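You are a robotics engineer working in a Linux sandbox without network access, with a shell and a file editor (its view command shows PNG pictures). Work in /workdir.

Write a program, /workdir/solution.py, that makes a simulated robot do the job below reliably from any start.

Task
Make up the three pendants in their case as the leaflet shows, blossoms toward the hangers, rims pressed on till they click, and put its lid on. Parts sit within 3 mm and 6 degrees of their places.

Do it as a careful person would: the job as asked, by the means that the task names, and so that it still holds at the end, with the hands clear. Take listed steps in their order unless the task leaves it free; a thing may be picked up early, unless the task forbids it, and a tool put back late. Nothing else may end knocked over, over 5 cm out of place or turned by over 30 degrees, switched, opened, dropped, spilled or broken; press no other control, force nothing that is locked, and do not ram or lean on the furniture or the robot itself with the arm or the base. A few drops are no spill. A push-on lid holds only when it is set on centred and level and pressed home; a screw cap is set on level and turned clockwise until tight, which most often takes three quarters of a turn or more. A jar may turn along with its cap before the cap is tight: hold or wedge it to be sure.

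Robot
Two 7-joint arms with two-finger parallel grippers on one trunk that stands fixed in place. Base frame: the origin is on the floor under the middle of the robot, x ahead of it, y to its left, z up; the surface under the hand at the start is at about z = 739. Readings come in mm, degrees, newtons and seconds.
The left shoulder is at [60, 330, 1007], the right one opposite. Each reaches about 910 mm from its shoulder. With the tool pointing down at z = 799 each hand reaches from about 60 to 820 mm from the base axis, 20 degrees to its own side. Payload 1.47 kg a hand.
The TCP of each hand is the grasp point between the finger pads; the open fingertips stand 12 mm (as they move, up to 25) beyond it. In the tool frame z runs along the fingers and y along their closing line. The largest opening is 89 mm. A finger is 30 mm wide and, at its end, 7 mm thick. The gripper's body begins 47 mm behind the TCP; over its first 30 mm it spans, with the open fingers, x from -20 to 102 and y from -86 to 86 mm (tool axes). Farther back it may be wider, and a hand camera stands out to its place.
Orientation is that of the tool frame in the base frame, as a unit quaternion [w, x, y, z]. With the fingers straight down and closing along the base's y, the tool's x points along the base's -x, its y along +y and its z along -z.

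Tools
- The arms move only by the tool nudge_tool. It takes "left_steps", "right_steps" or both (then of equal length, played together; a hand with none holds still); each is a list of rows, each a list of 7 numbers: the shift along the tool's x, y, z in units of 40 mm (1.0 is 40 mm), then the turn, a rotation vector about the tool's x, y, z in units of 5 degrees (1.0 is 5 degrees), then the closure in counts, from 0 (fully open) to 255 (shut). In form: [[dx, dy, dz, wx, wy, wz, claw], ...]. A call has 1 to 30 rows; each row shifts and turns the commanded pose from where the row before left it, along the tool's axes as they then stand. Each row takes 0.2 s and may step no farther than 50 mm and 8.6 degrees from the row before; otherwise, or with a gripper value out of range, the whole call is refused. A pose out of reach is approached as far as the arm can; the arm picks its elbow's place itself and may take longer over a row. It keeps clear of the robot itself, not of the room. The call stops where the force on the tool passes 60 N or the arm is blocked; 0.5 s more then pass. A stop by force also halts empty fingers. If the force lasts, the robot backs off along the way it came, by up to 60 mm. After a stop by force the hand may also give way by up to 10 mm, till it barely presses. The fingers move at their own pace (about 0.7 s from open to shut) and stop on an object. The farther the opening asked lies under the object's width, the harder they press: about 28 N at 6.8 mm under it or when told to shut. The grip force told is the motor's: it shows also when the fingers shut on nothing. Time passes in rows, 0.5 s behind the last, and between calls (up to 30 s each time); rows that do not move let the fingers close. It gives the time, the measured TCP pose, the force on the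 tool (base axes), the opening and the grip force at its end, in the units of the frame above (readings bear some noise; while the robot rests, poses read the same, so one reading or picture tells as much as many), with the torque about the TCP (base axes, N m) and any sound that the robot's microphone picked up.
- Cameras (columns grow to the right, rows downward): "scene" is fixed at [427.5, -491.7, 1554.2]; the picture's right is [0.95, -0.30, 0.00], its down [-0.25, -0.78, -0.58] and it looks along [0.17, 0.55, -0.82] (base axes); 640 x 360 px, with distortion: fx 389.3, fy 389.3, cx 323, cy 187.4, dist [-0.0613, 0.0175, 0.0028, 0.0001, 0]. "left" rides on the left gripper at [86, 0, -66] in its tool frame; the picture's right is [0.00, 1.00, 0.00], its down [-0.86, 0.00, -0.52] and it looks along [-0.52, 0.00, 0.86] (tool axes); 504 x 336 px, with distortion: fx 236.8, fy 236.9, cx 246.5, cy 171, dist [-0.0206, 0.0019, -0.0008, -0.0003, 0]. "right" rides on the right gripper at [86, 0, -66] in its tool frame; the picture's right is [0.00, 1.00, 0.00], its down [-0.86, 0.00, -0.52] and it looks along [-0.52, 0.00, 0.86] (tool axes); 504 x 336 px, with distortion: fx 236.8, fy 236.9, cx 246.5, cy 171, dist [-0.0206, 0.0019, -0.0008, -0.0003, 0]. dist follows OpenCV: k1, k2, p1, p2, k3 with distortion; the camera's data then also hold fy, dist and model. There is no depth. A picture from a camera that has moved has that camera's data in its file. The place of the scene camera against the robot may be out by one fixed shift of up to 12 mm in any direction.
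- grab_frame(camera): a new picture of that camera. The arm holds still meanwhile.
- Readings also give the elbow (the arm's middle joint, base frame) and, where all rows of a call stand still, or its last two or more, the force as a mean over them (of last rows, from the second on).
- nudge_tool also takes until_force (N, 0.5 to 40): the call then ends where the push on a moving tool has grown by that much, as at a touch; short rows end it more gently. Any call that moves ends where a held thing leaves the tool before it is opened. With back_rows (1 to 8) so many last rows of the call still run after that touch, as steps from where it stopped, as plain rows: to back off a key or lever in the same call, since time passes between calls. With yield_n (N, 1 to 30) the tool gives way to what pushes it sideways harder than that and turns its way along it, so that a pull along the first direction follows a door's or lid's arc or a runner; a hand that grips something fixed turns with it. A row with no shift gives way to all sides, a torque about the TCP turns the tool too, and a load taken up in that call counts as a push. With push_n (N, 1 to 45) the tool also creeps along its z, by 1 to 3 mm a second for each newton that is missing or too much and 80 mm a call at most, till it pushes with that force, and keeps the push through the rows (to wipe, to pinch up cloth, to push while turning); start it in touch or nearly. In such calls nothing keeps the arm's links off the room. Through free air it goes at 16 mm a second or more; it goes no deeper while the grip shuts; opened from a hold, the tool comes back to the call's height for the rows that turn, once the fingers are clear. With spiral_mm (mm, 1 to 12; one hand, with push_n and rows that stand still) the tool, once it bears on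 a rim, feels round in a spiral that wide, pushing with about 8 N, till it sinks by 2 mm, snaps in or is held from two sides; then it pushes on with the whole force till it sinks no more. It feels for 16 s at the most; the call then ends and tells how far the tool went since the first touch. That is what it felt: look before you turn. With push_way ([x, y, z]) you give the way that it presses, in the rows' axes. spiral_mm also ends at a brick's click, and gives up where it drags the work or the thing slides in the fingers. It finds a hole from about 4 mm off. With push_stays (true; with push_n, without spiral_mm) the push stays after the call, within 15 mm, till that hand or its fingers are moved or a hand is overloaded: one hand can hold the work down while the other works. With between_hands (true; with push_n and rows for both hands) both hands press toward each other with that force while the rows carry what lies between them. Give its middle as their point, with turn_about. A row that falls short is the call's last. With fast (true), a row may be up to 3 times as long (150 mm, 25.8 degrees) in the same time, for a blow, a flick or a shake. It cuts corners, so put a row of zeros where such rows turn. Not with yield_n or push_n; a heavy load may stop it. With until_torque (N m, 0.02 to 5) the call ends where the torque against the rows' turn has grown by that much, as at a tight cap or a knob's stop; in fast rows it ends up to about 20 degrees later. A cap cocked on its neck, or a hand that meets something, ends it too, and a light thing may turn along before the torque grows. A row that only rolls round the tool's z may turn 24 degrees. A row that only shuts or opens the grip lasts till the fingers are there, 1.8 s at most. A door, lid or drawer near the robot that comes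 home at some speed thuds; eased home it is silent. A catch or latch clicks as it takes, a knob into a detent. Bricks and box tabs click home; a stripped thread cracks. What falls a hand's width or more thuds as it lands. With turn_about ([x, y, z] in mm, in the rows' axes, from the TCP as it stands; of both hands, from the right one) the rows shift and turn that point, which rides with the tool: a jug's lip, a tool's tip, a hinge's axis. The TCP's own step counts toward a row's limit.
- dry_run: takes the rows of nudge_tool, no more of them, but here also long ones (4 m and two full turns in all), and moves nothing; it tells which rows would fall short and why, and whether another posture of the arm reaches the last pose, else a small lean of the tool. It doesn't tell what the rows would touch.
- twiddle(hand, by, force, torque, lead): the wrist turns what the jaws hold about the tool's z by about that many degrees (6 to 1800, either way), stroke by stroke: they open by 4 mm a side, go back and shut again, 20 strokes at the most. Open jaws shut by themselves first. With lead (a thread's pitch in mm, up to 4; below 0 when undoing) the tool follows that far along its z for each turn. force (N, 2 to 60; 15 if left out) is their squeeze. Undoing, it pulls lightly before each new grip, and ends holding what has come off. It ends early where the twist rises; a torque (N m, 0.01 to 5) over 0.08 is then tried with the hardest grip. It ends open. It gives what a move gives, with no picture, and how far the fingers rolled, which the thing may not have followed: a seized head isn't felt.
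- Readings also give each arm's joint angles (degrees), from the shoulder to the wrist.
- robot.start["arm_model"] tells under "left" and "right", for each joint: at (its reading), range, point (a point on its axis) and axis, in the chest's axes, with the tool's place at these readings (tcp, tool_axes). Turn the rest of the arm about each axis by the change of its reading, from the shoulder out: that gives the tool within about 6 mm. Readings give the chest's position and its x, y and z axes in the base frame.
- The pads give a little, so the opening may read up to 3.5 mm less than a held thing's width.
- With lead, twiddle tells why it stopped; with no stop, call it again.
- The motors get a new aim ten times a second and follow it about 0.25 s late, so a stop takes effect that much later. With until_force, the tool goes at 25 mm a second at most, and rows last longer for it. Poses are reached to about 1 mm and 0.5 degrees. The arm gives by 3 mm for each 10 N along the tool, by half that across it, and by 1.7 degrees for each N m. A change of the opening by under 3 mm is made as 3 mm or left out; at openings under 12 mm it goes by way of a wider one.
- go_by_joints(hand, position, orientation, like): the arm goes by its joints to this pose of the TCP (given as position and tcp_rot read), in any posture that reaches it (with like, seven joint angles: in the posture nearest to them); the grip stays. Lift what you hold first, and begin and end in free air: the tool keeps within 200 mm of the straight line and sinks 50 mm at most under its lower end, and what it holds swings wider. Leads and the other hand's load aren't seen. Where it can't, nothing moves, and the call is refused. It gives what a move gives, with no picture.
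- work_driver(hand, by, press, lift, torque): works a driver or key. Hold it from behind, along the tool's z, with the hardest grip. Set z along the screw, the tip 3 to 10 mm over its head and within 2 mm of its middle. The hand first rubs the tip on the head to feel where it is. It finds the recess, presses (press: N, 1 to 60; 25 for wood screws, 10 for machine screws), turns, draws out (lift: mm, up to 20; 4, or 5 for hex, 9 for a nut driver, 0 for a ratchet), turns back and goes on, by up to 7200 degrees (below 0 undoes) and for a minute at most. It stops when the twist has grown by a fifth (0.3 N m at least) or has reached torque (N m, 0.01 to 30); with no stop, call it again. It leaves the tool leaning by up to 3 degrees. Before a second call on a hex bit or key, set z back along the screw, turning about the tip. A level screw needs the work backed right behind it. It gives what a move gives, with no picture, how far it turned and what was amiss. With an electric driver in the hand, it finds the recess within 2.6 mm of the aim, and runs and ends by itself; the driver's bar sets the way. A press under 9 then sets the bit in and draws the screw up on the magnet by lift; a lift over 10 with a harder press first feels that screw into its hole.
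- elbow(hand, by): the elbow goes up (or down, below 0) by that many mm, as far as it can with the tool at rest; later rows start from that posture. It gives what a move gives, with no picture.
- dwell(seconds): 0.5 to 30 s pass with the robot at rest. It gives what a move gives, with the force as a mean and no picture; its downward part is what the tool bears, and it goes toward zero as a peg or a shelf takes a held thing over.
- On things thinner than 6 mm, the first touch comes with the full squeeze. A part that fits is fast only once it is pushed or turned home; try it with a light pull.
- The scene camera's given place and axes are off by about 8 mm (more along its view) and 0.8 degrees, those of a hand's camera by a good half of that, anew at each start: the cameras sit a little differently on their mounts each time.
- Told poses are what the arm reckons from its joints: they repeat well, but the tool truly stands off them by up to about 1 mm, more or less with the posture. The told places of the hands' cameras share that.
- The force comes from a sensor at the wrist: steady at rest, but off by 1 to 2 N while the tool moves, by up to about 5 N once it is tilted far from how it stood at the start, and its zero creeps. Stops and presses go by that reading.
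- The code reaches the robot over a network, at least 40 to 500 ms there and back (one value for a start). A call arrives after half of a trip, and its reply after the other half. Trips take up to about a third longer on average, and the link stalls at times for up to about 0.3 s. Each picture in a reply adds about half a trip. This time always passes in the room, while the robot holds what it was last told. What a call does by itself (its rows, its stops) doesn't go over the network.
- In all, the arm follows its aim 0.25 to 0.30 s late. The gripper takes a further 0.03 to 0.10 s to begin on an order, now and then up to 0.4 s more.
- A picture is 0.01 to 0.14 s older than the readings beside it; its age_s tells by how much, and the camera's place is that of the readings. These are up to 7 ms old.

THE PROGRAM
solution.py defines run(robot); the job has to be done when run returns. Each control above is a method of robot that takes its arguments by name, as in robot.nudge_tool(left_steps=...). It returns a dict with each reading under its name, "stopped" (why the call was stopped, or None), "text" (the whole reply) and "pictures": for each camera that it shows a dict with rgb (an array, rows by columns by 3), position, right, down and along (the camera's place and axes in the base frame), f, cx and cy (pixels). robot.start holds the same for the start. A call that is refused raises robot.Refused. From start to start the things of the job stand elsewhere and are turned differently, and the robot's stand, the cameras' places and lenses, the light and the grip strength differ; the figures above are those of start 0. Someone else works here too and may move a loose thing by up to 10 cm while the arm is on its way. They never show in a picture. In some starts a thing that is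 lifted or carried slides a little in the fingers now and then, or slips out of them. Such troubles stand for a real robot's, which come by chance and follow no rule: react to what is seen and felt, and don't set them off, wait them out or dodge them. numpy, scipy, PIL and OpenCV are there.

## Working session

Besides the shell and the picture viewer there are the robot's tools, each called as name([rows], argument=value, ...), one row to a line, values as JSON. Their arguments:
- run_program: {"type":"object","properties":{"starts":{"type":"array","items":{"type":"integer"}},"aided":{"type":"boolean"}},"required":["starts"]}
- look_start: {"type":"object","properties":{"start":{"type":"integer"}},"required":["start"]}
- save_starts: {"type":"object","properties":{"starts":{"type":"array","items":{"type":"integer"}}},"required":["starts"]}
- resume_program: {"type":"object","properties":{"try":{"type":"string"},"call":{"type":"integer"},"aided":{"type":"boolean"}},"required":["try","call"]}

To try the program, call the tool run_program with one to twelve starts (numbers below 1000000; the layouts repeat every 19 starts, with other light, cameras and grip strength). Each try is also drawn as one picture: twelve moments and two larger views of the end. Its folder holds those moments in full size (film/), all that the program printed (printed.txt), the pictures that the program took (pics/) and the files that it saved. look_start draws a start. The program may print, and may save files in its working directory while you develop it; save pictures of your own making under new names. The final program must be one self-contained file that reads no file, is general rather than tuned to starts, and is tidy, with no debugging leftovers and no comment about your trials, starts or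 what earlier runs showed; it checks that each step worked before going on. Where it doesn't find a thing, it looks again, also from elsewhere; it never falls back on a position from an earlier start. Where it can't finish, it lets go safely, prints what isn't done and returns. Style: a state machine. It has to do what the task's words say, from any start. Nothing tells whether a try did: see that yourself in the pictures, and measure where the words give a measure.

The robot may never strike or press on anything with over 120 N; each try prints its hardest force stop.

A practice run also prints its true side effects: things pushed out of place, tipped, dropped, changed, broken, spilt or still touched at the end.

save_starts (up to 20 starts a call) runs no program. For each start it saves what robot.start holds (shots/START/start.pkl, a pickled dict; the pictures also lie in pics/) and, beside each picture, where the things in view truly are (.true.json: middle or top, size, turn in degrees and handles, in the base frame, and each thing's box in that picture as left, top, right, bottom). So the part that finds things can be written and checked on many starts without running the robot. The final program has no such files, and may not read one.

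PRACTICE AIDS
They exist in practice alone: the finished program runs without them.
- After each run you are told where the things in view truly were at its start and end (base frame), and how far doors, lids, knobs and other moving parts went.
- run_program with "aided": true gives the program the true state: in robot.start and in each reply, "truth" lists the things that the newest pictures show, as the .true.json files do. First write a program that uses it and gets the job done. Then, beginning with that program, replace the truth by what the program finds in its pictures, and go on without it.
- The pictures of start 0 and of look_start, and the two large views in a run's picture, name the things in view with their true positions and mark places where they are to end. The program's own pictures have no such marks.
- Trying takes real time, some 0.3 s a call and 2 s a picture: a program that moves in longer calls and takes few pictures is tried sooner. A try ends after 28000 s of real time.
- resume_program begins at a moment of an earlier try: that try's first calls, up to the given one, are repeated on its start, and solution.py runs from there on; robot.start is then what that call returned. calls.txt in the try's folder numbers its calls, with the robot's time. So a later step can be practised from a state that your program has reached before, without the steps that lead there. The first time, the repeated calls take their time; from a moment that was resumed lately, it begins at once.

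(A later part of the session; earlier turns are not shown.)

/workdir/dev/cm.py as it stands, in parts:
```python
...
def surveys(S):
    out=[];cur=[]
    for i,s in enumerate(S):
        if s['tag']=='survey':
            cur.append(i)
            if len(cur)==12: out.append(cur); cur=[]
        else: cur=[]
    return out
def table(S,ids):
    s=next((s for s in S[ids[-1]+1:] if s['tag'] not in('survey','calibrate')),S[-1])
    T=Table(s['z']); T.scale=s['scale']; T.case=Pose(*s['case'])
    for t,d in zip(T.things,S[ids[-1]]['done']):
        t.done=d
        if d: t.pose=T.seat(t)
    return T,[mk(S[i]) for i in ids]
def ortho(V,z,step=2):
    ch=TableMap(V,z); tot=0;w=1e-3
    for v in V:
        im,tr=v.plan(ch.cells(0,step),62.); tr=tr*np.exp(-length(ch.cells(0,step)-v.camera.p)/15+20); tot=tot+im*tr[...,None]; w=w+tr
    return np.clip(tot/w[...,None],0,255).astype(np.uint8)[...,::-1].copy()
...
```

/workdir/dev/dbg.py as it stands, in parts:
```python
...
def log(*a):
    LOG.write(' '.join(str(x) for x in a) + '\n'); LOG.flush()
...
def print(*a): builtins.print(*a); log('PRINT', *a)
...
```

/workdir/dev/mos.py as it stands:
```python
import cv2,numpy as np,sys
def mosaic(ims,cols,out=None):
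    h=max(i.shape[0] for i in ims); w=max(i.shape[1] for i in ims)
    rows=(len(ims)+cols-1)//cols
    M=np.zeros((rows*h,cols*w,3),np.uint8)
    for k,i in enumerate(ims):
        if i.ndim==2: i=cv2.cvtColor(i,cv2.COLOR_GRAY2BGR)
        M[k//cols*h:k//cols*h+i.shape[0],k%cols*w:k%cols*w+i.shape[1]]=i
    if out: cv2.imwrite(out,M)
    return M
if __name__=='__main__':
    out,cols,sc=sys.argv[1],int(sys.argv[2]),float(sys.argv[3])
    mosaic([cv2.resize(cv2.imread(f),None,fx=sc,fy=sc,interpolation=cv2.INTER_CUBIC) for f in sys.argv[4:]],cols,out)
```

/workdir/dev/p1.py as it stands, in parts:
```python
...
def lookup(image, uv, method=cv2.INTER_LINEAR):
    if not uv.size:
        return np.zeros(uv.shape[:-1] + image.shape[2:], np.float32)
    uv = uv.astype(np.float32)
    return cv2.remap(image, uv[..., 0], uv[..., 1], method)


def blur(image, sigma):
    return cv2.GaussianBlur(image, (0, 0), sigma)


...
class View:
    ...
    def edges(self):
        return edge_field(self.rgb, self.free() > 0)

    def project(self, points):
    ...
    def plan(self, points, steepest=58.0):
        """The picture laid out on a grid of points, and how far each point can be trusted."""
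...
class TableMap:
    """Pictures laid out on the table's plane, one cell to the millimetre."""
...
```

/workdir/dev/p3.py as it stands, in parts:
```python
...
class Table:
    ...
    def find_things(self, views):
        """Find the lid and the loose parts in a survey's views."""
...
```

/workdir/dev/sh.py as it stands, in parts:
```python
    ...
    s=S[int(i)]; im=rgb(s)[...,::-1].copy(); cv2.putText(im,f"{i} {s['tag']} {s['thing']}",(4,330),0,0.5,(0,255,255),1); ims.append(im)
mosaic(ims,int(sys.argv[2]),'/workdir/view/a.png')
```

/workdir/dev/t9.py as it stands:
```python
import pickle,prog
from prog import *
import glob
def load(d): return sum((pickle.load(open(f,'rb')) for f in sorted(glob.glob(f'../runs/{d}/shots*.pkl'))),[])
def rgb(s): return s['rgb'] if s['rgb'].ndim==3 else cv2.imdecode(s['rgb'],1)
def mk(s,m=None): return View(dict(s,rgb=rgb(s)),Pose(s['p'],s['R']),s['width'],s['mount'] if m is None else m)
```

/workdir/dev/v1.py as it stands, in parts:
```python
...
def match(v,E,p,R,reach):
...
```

```bash
cd /workdir && python - <<'E'
import glob,re,ast
for f in sorted(glob.glob('runs/00[789]*/log.txt')+glob.glob('runs/010*/log.txt')):
    st='';prev=None;out=[]
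    for l in open(f):
        if l.startswith('=='): st=l.split()[1]
        if 'fit refind_held' in l: sc=l.split()[2]
        if 'ERR held' in l:
            m=re.match(r'\s*ERR held (.*?) (\(.*\)|None) (\[.*\])',l)
            n,e,p=m.group(1),ast.literal_eval(m.group(2)),ast.literal_eval(m.group(3))
            if st=='pick': prev=(e,p,sc)
            else:
                d=[round(a-b,1) for a,b in zip(p,prev[1])]
                if max(map(abs,d))>0.9 or (e and (e[5]>2 or abs(e[1])>1)): out.append(f"  {n} d={d} sc {prev[2]}->{sc} err {prev[0]} -> {e}")
    print(f); print('\n'.join(out))
E
```

```text
runs/007_start3/log.txt

runs/007_start4/log.txt
  round setting d=[-1.0, 0.1, 0.1] sc 0.53->0.34 err ([-0.4, -0.4], 0.7, -3.9, 'tilt', 0.3, 0) -> ([0.0, 0.4], 0.0, -3.5, 'tilt', 0.3, 0)
runs/008_start3/log.txt
  oval setting d=[0.2, 0.1, -0.1] sc 0.43->0.48 err ([0.6, 0.5], 0.9, -0.4, 'tilt', 0.4, 0) -> ([0.7, 0.8], 1.4, -0.6, 'tilt', 0.3, 1)
  round glass d=[0.2, 0.0, -0.3] sc 0.4->0.55 err ([-0.9, -0.2], 0.4, -0.0, 'tilt', 0.0, 0) -> ([-0.9, -0.3], 1.4, -1.0, 'tilt', 0.4, 0)
  square glass d=[0.0, 0.2, 0.0] sc 0.52->0.48 err ([-0.3, -0.2], 1.0, 0.2, 'tilt', 0.1, 0) -> ([-0.4, -0.1], 1.3, 0.1, 'tilt', 0.1, 0)
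runs/008_start4/log.txt
  square glass d=[0.4, -0.6, 0.2] sc 0.48->0.51 err ([1.1, -0.7], 1.6, -0.1, 'tilt', 0.2, 0) -> ([0.0, -1.0], 1.8, 0.9, 'tilt', 0.3, 0)
runs/009_start3/log.txt
  oval setting d=[-0.5, -0.0, -0.1] sc 0.42->0.49 err ([0.5, 0.5], 0.4, 0.5, 'tilt', 0.3, 0) -> ([0.4, 0.5], 1.8, 0.5, 'tilt', 0.3, 1)
  round setting d=[-0.5, 0.8, -0.2] sc 0.45->0.43 err ([-0.1, 0.3], 1.4, -0.0, 'tilt', 0.8, 0) -> ([-0.9, 0.2], 1.3, 0.2, 'tilt', 1.0, 1)
  square setting d=[-0.8, -0.2, -0.2] sc 0.48->0.46 err ([0.9, 1.3], 1.3, 0.9, 'tilt', 0.0, 0) -> ([0.4, 0.4], 1.2, 0.3, 'tilt', 0.5, 0)
  oval glass d=[-0.3, -0.1, 0.1] sc 0.52->0.5 err ([0.3, 0.5], 1.8, -0.2, 'tilt', 0.2, 0) -> ([-0.1, -0.1], 1.2, 0.2, 'tilt', 0.2, 0)
  round glass d=[0.4, -0.1, -0.3] sc 0.37->0.53 err ([-0.8, 0.2], 0.7, -0.5, 'tilt', 0.0, 0) -> ([-0.4, -0.2], 1.2, -1.4, 'tilt', 0.8, 1)
  round rim d=[-0.0, 0.0, 0.2] sc 0.31->0.52 err ([0.7, 0.1], 1.3, -0.0, 'tilt', 0.3, 0) -> ([1.4, 0.4], 1.3, 0.0, 'tilt', 0.2, 0)
runs/009_start4/log.txt
  round setting d=[-0.3, 0.0, -0.1] sc 0.44->0.38 err ([0.5, -0.1], 1.0, 1.1, 'tilt', 1.0, 0) -> ([-0.2, 0.8], 1.3, 6.6, 'tilt', 0.6, 1)
runs/009_start5/log.txt

runs/010_start20/log.txt

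runs/010_start21/log.txt
  round setting d=[-0.6, 0.2, -0.1] sc 0.49->0.48 err ([1.1, -1.2], 1.4, -0.1, 'tilt', 0.3, 0) -> ([0.9, -0.5], 1.2, -0.1, 'tilt', 0.2, 0)
runs/010_start26/log.txt
  round setting d=[-0.4, -0.1, -0.1] sc 0.44->0.49 err ([-0.4, -0.0], 0.3, -0.2, 'tilt', 0.7, 0) -> ([-0.5, -0.0], 1.2, -2.5, 'tilt', 0.3, 1)
  square glass d=[-0.1, 0.1, -0.0] sc 0.57->0.57 err ([0.3, -0.5], 0.5, 0.1, 'tilt', 0.4, 0) -> ([0.1, -0.0], 1.2, 0.2, 'tilt', 0.1, 1)
  lid d=[-0.7, 0.1, -0.3] sc 0.58->0.55 err ([-0.1, -0.7], 0.4, 0.2, 'tilt', 0.2, 0) -> ([0.2, -0.4], 1.2, 0.3, 'tilt', 0.4, 0)
runs/010_start27/log.txt

runs/010_start28/log.txt
  oval rim d=[-0.5, 0.4, 0.1] sc 0.49->0.48 err ([0.2, 0.0], 1.0, -0.7, 'tilt', 0.5, 0) -> ([-0.0, -1.1], 1.1, -1.0, 'tilt', 0.7, 1)
  round rim d=[0.4, -0.2, 0.2] sc 0.36->0.49 err ([0.4, -0.5], 1.1, -0.0, 'tilt', 0.4, 0) -> ([0.5, -0.4], 1.8, -0.0, 'tilt', 0.4, 0)
runs/010_start29/log.txt
```

```bash
cd /workdir/dev && python - <<'E'
from t9 import *
for d in ('010_start21','010_start29'):
    S=load(d)
    print(d,[(i,s['tag'][:3],s['thing'][:1]+s['thing'].split()[-1][:1]) for i,s in enumerate(S) if i>31][:60])
E
```

```text
010_start21 [(32, 'loo', 'os'), (33, 'pic', 'os'), (34, 'aim', 'os'), (35, 'che', 'os'), (36, 'che', 'os'), (37, 'loo', 'rs'), (38, 'pic', 'rs'), (39, 'aim', 'rs'), (40, 'che', 'rs'), (41, 'che', 'rs'), (42, 'loo', 'ss'), (43, 'pic', 'ss'), (44, 'loo', 'ss'), (45, 'pic', 'ss'), (46, 'sur', 'ss'), (47, 'sur', 'ss'), (48, 'sur', 'ss'), (49, 'sur', 'ss'), (50, 'sur', 'ss'), (51, 'sur', 'ss'), (52, 'sur', 'ss'), (53, 'sur', 'ss'), (54, 'sur', 'ss'), (55, 'sur', 'ss'), (56, 'sur', 'ss'), (57, 'sur', 'ss'), (58, 'loo', 'ss'), (59, 'loo', 'ss'), (60, 'loo', 'ss'), (61, 'sur', 'ss'), (62, 'sur', 'ss'), (63, 'sur', 'ss'),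 (64, 'sur', 'ss'), (65, 'sur', 'ss'), (66, 'sur', 'ss'), (67, 'sur', 'ss'), (68, 'sur', 'ss'), (69, 'sur', 'ss'), (70, 'sur', 'ss'), (71, 'sur', 'ss'), (72, 'sur', 'ss'), (73, 'loo', 'ss'), (74, 'sur', 'ss'), (75, 'sur', 'ss'), (76, 'sur', 'ss'), (77, 'sur', 'ss'), (78, 'sur', 'ss'), (79, 'sur', 'ss'), (80, 'sur', 'ss'), (81, 'sur', 'ss'), (82, 'sur', 'ss'), (83, 'sur', 'ss'), (84, 'sur', 'ss'), (85, 'sur', 'ss'), (86, 'loo', 'ss'), (87, 'loo', 'ss'), (88, 'loo', 'ss'), (89, 'loo', 'ss'), (90, 'loo', 'ss'), (91, 'loo', 'ss')]
010_start29 [(32, 'loo', 'os'), (33, 'pic', 'os'), (34, 'sur', 'os'), (35, 'sur', 'os'), (36, 'sur', 'os'), (37, 'sur', 'os'), (38, 'sur', 'os'), (39, 'sur', 'os'), (40, 'sur', 'os'), (41, 'sur', 'os'), (42, 'sur', 'os'), (43, 'sur', 'os'), (44, 'sur', 'os'), (45, 'sur', 'os'), (46, 'loo', 'rs'), (47, 'pic', 'rs'), (48, 'sur', 'rs'), (49, 'sur', 'rs'), (50, 'sur', 'rs'), (51, 'sur', 'rs'), (52, 'sur', 'rs'), (53, 'sur', 'rs'), (54, 'sur', 'rs'), (55, 'sur', 'rs'), (56, 'sur', 'rs'), (57, 'sur', 'rs'), (58, 'sur', 'rs'), (59, 'sur', 'rs'), (60, 'loo', 'ss'), (61, 'pic', 'ss'), (62, 'aim', 'ss'), (63, 'che', 'ss'), (64, 'che', 'ss'), (65, 'loo', 'os'), (66, 'loo', 'rs'), (67, 'pic', 'rs'), (68, 'aim', 'rs'), (69, 'che', 'rs'), (70, 'che', 'rs'), (71, 'loo', 'os'), (72, 'loo', 'os'), (73, 'loo', 'os'), (74, 'sur', 'os'), (75, 'sur', 'os'), (76, 'sur', 'os'), (77, 'sur', 'os'), (78, 'sur', 'os'), (79, 'sur', 'os'), (80, 'sur', 'os'), (81, 'sur', 'os'), (82, 'sur', 'os'), (83, 'sur', 'os'), (84, 'sur', 'os'), (85, 'sur', 'os'), (86, 'loo', 'os')]
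```

```bash
cd /workdir/dev && python - <<'E'
from t9 import *
from mos import mosaic
ims=[]
for d,ids in (('010_start21',(58,40)),('010_start29',(65,69)),('010_start28',(-5,-12))):
    S=load(d)
    for i in ids:
        s=S[i]; im=rgb(s)[...,::-1].copy(); cv2.putText(im,f"{d} {i} {s['tag']} {s['thing']}",(4,330),0,0.5,(0,255,255),1); ims.append(cv2.resize(im,None,fx=1.5,fy=1.5,interpolation=cv2.INTER_CUBIC))
mosaic(ims,2,'/workdir/view/a.png')
E
```

```text
(no output)
```

View /workdir/view/a.png

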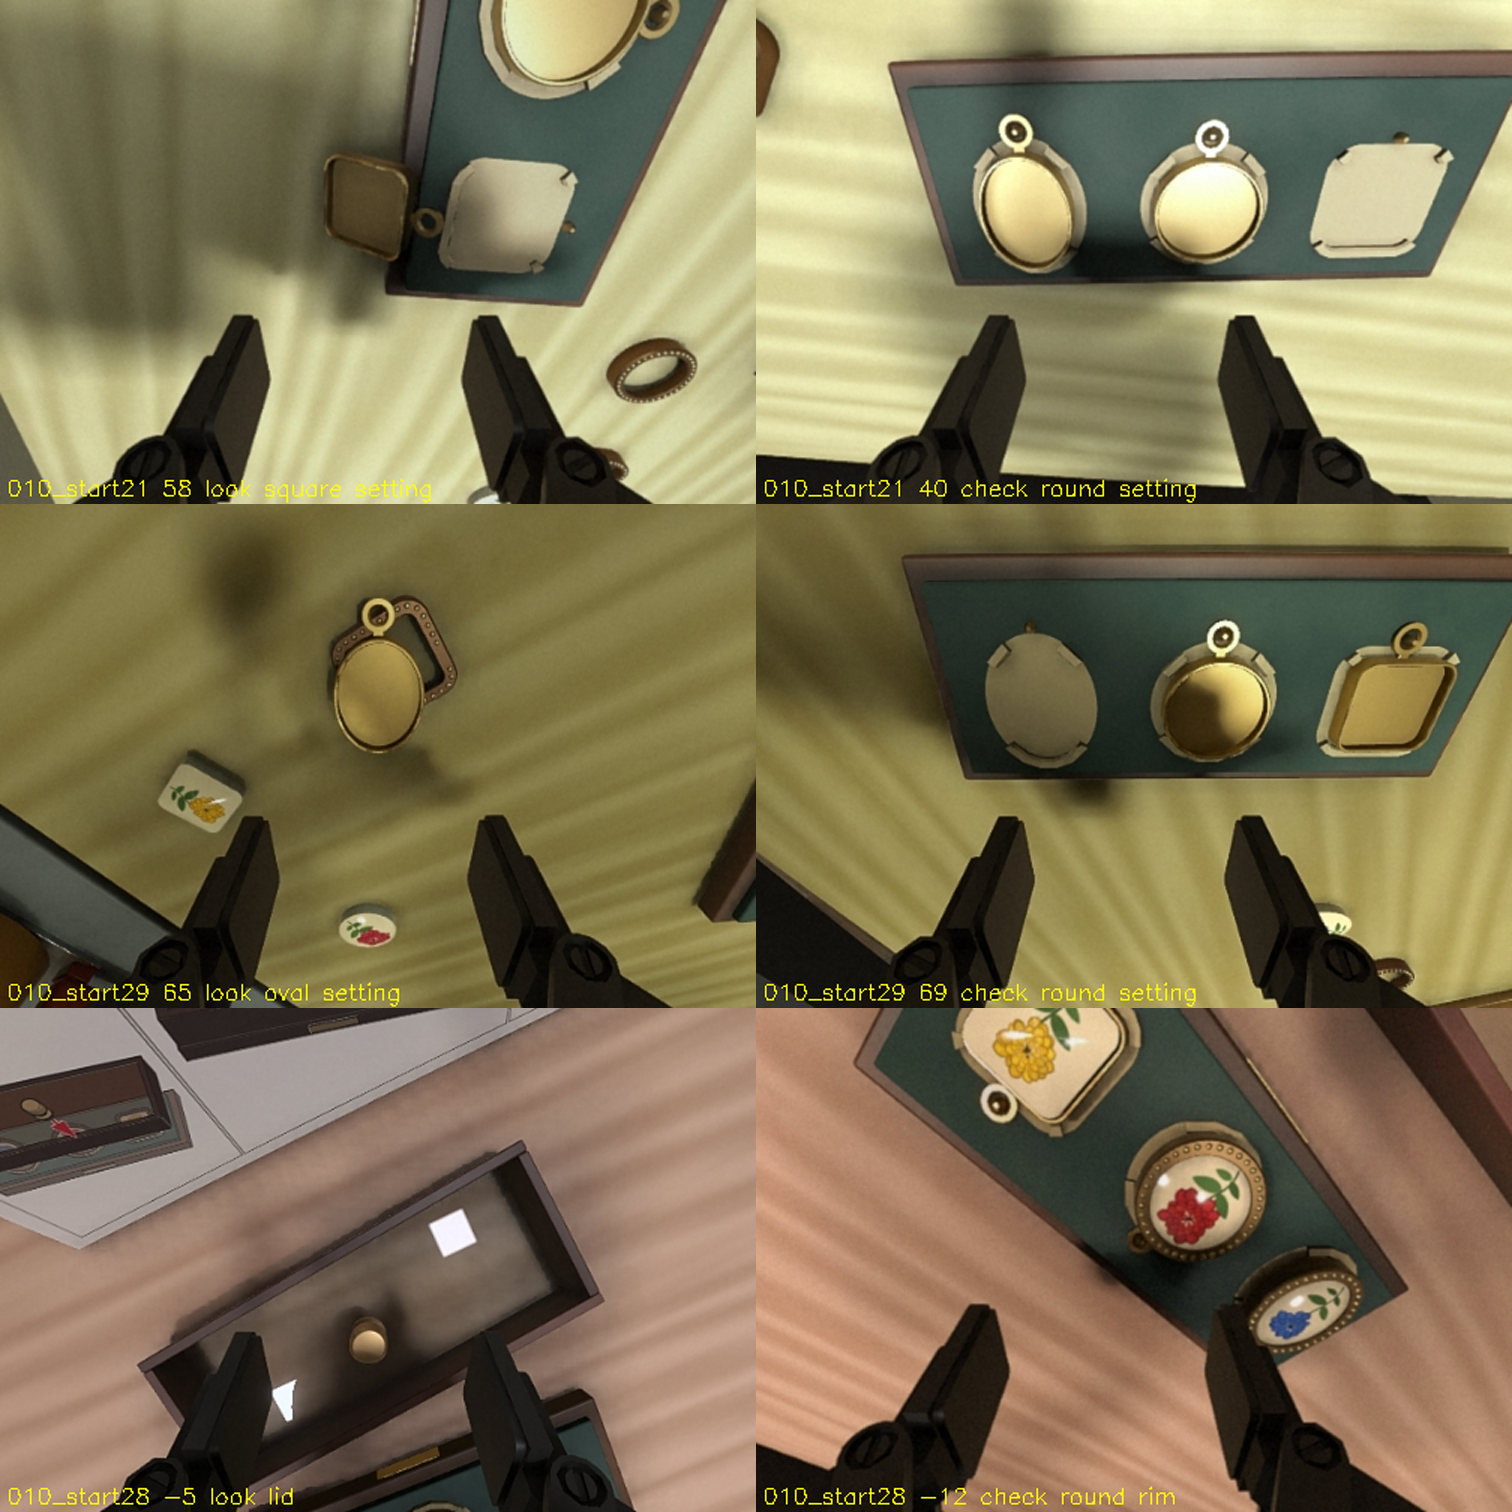

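```bash
cd /workdir && python - <<'E'
import glob,re,ast
for f in sorted(glob.glob('runs/00[789]*/log.txt')+glob.glob('runs/010*/log.txt')):
    st='';F=[];Lk=[];n=0;H=[]
    for l in open(f):
        if l.startswith('=='):
            st=l.split()[1]; n+= st=='find'
        if 'ident' in l:
            sc=max(int(x) for x in re.findall(r'[sgr][ors] ?(-?\d+)',l.split(']')[1]))
            if st=='find' and n==1: F.append(sc)
            if st=='look': Lk.append(sc)
        if 'fit refind_held' in l: H.append(float(l.split()[2]))
    print(f[5:16],sorted(F)[::-1][:12],'look',sorted(Lk)[:5],'held',sorted(H)[:3])
E
cd dev; python - <<'E'
from t9 import *
S=load('010_start21')
for t in S[58]['truth']:
    if 'square brass' in t['name'] or 'case' in t['name']: print(t)
E
grep -A12 -i "side effect" /workdir/runs/010_start26/printed.txt | head -20; cat /workdir/dev/t8.py
```

```text
007_start3/ [] look [] held []
007_start4/ [72, 68, 67, 67, 66, 66, 65, 63, 63, 40, 37, 35] look [40, 49, 52, 60] held [0.34, 0.37, 0.42]
008_start3/ [65, 62, 62, 62, 59, 58, 55, 49, 48, 42, 38, 34] look [49, 52, 54, 55, 55] held [0.28, 0.34, 0.4]
008_start4/ [72, 70, 69, 67, 67, 67, 65, 65, 63, 41, 40, 34] look [47, 48, 48, 50, 59] held [0.29, 0.38, 0.39]
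009_start3/ [68, 66, 63, 61, 61, 60, 57, 50, 45, 40, 37, 30] look [39, 48, 49, 52, 53] held [0.28, 0.31, 0.34]
009_start4/ [72, 70, 69, 68, 67, 66, 64, 64, 63, 40, 39, 36] look [45, 46, 48, 49, 53] held [0.29, 0.33, 0.38]
009_start5/ [69, 67, 66, 66, 65, 64, 62, 60, 60, 43, 40, 39] look [48, 51, 53, 55, 55] held [0.39, 0.4, 0.41]
010_start20 [70, 69, 67, 66, 62, 61, 59, 57, 49, 44] look [49, 52, 54, 58, 60] held [0.36, 0.37, 0.46]
010_start21 [70, 68, 67, 66, 66, 65, 63, 62, 57, 38, 36, 14] look [5, 24, 27, 27, 28] held [0.38, 0.39, 0.4]
010_start26 [77, 75, 69, 68, 67, 66, 63, 62, 57, 52, 43, 39] look [40, 42, 43, 49, 52] held [0.32, 0.34, 0.39]
010_start27 [] look [] held []
010_start28 [72, 70, 67, 66, 66, 65, 64, 62, 59, 37, 22] look [40, 50, 57, 59, 59] held [0.36, 0.36, 0.37]
010_start29 [70, 69, 69, 68, 65, 65, 63, 62, 60, 50, 41, 37] look [38, 47, 50, 50, 51] held [0.4, 0.43, 0.44]
{'name': 'pendant case', 'centre': [477.0, -191.0, 761.0], 'size': [218.0, 92.0, 25.0], 'yaw': -87.0, 'tilt': 0, 'foot_top_z': [748.0, 773.0]}
{'name': 'square brass setting', 'centre': [430.0, -261.0, 765.0], 'size': [36.0, 48.0, 8.0], 'yaw': -87.0, 'tilt': 32, 'foot_top_z': [748.0, 781.0]}
{'name': 'glazed case lid', 'centre': [718.0, -239.0, 772.0], 'size': [215.0, 88.0, 46.0], 'yaw': 85.0, 'tilt': 0, 'foot_top_z': [748.0, 795.0]}
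import json,pickle,time
from prog import *
class FakeRobot: pass
for s in range(19):
    T={}
    for c in ['scene','left','right']:
        for t in json.load(open(f'../shots/{s}/pics/000_{c}.true.json'))['things']: T[t['name']]=t
    r=FakeRobot(); r.start=pickle.load(open(f'../shots/{s}/start.pkl','rb'))
    j=Job(r); tb=j.table; c=T['pendant case']; tb.z=c['foot_top_z'][0]; tb.case=Pose.level([*c['centre'][:2],tb.z],c['yaw'])
    for t in tb.things:
        n='glazed case lid' if t.kind == 'lid' else f"{t.form} " + dict(setting='brass setting', glass='picture glass', rim='bronze rim')[t.kind]
        if n not in T: print('missing',n); continue
        q=T[n]; t.pose=Pose.level([*(np.array(q['centre'][:2]) - (rotation(z=q['yaw']) @ [0, 6.2, 0])[:2] * (t.kind == 'setting')),tb.z],q['yaw'])
    tb.clutter=cKDTree(np.array([[0,0.]]))
    o=[];t0=time.time()
    for t in tb.things:
        if not t.pose: continue
        try:
            c,_=j.planner.direct(t,t.pose); p=j.planner.choose(t)
            o.append('%s%s %s%.0f'%(t.form[:1],t.kind[0],p.arm.name[0].upper(),min(c,99))+(' t%d'%p.grip.tilt if p.grip.tilt>1 else '')+(' F r%d'%p.arm.roll(t.pose@p.grip) if p.spot else ''))
        except Setback as e: o.append(str(e))
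        t.done=True
    print(s,' | '.join(o),round(time.time()-t0,1))
```

```bash
cd /workdir/dev && mkdir -p old && cp p1.py p2.py p3.py p4.py dbg.py old/ && cat > cm2.py <<'E'
from cm import *
def clutter(self, step=4):
    cells, least = self.cells(0.0, step), np.inf
    for view in self.views:
        gx, gy = (g - blur(g, 2.5) for g in view.gradient)
        contrast = np.sqrt((gx * gx + gy * gy).mean(2)) / view.brightness
        sharp = view.edges[..., 2] * np.minimum(blur(contrast,0.7) / K, 1)
        busy = lookup(cv2.dilate(blur(sharp, 2.0), np.ones((7, 7))), view.project(cells))
        least = np.minimum(least, np.where(view.plan(cells, 62.0)[1] > 0, busy, np.inf))
    return cells[least > TH][:, :2]
TableMap.clutter=clutter
K,TH=float(sys.argv[1]),float(sys.argv[2])
ims=[]
for d in sys.argv[3:]:
    S=load(d); T,V=table(S,surveys(S)[0]); T.find_things(V); im=ortho(V,T.z)
    for x,y in T.clutter.data: cv2.circle(im,(int((x-220)/2),int((y+620)/2)),0,(255,0,255),-1)
    ims.append(im)
mosaic(ims,4,'../view/a.png')
E
python cm2.py 0.04 0.3 010_start20 010_start21 010_start26 010_start28 010_start29 008_start3 008_start4
```

```text
Traceback (most recent call last):
  File "/workdir/dev/cm2.py", line 15, in <module>
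    S=load(d); T,V=table(S,surveys(S)[0]); T.find_things(V); im=ortho(V,T.z)
                   ~~~~~^^^^^^^^^^^^^^^^^
  File "/workdir/dev/cm.py", line 15, in table
    for t,d in zip(T.things,S[ids[-1]]['done']):
                            ~~~~~~~~~~^^^^^^^^
KeyError: 'done'
```

View /workdir/view/a.png

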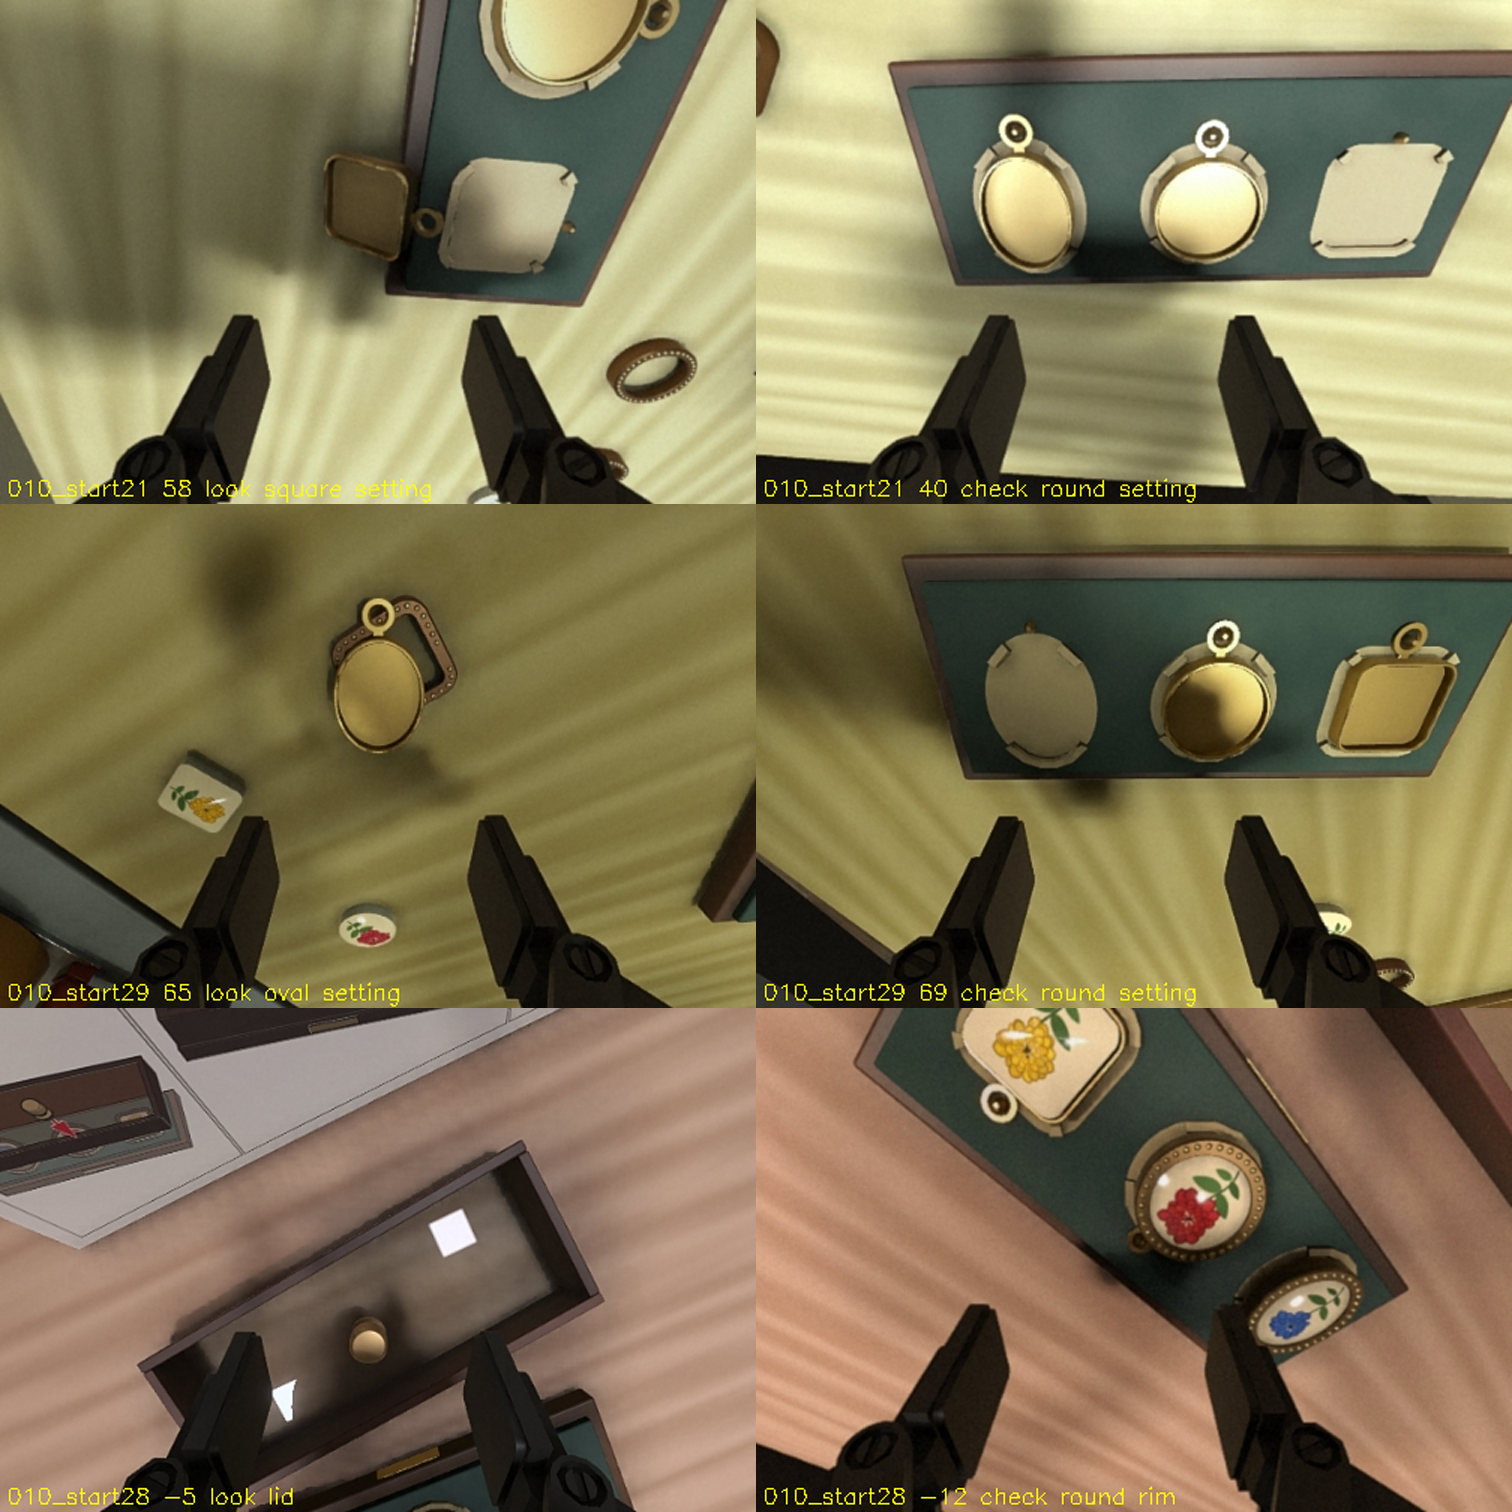

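```bash
cd /workdir/dev && python cm2.py 0.04 0.3 010_start20 010_start21 010_start26 010_start29
```

```text
(no output)
```

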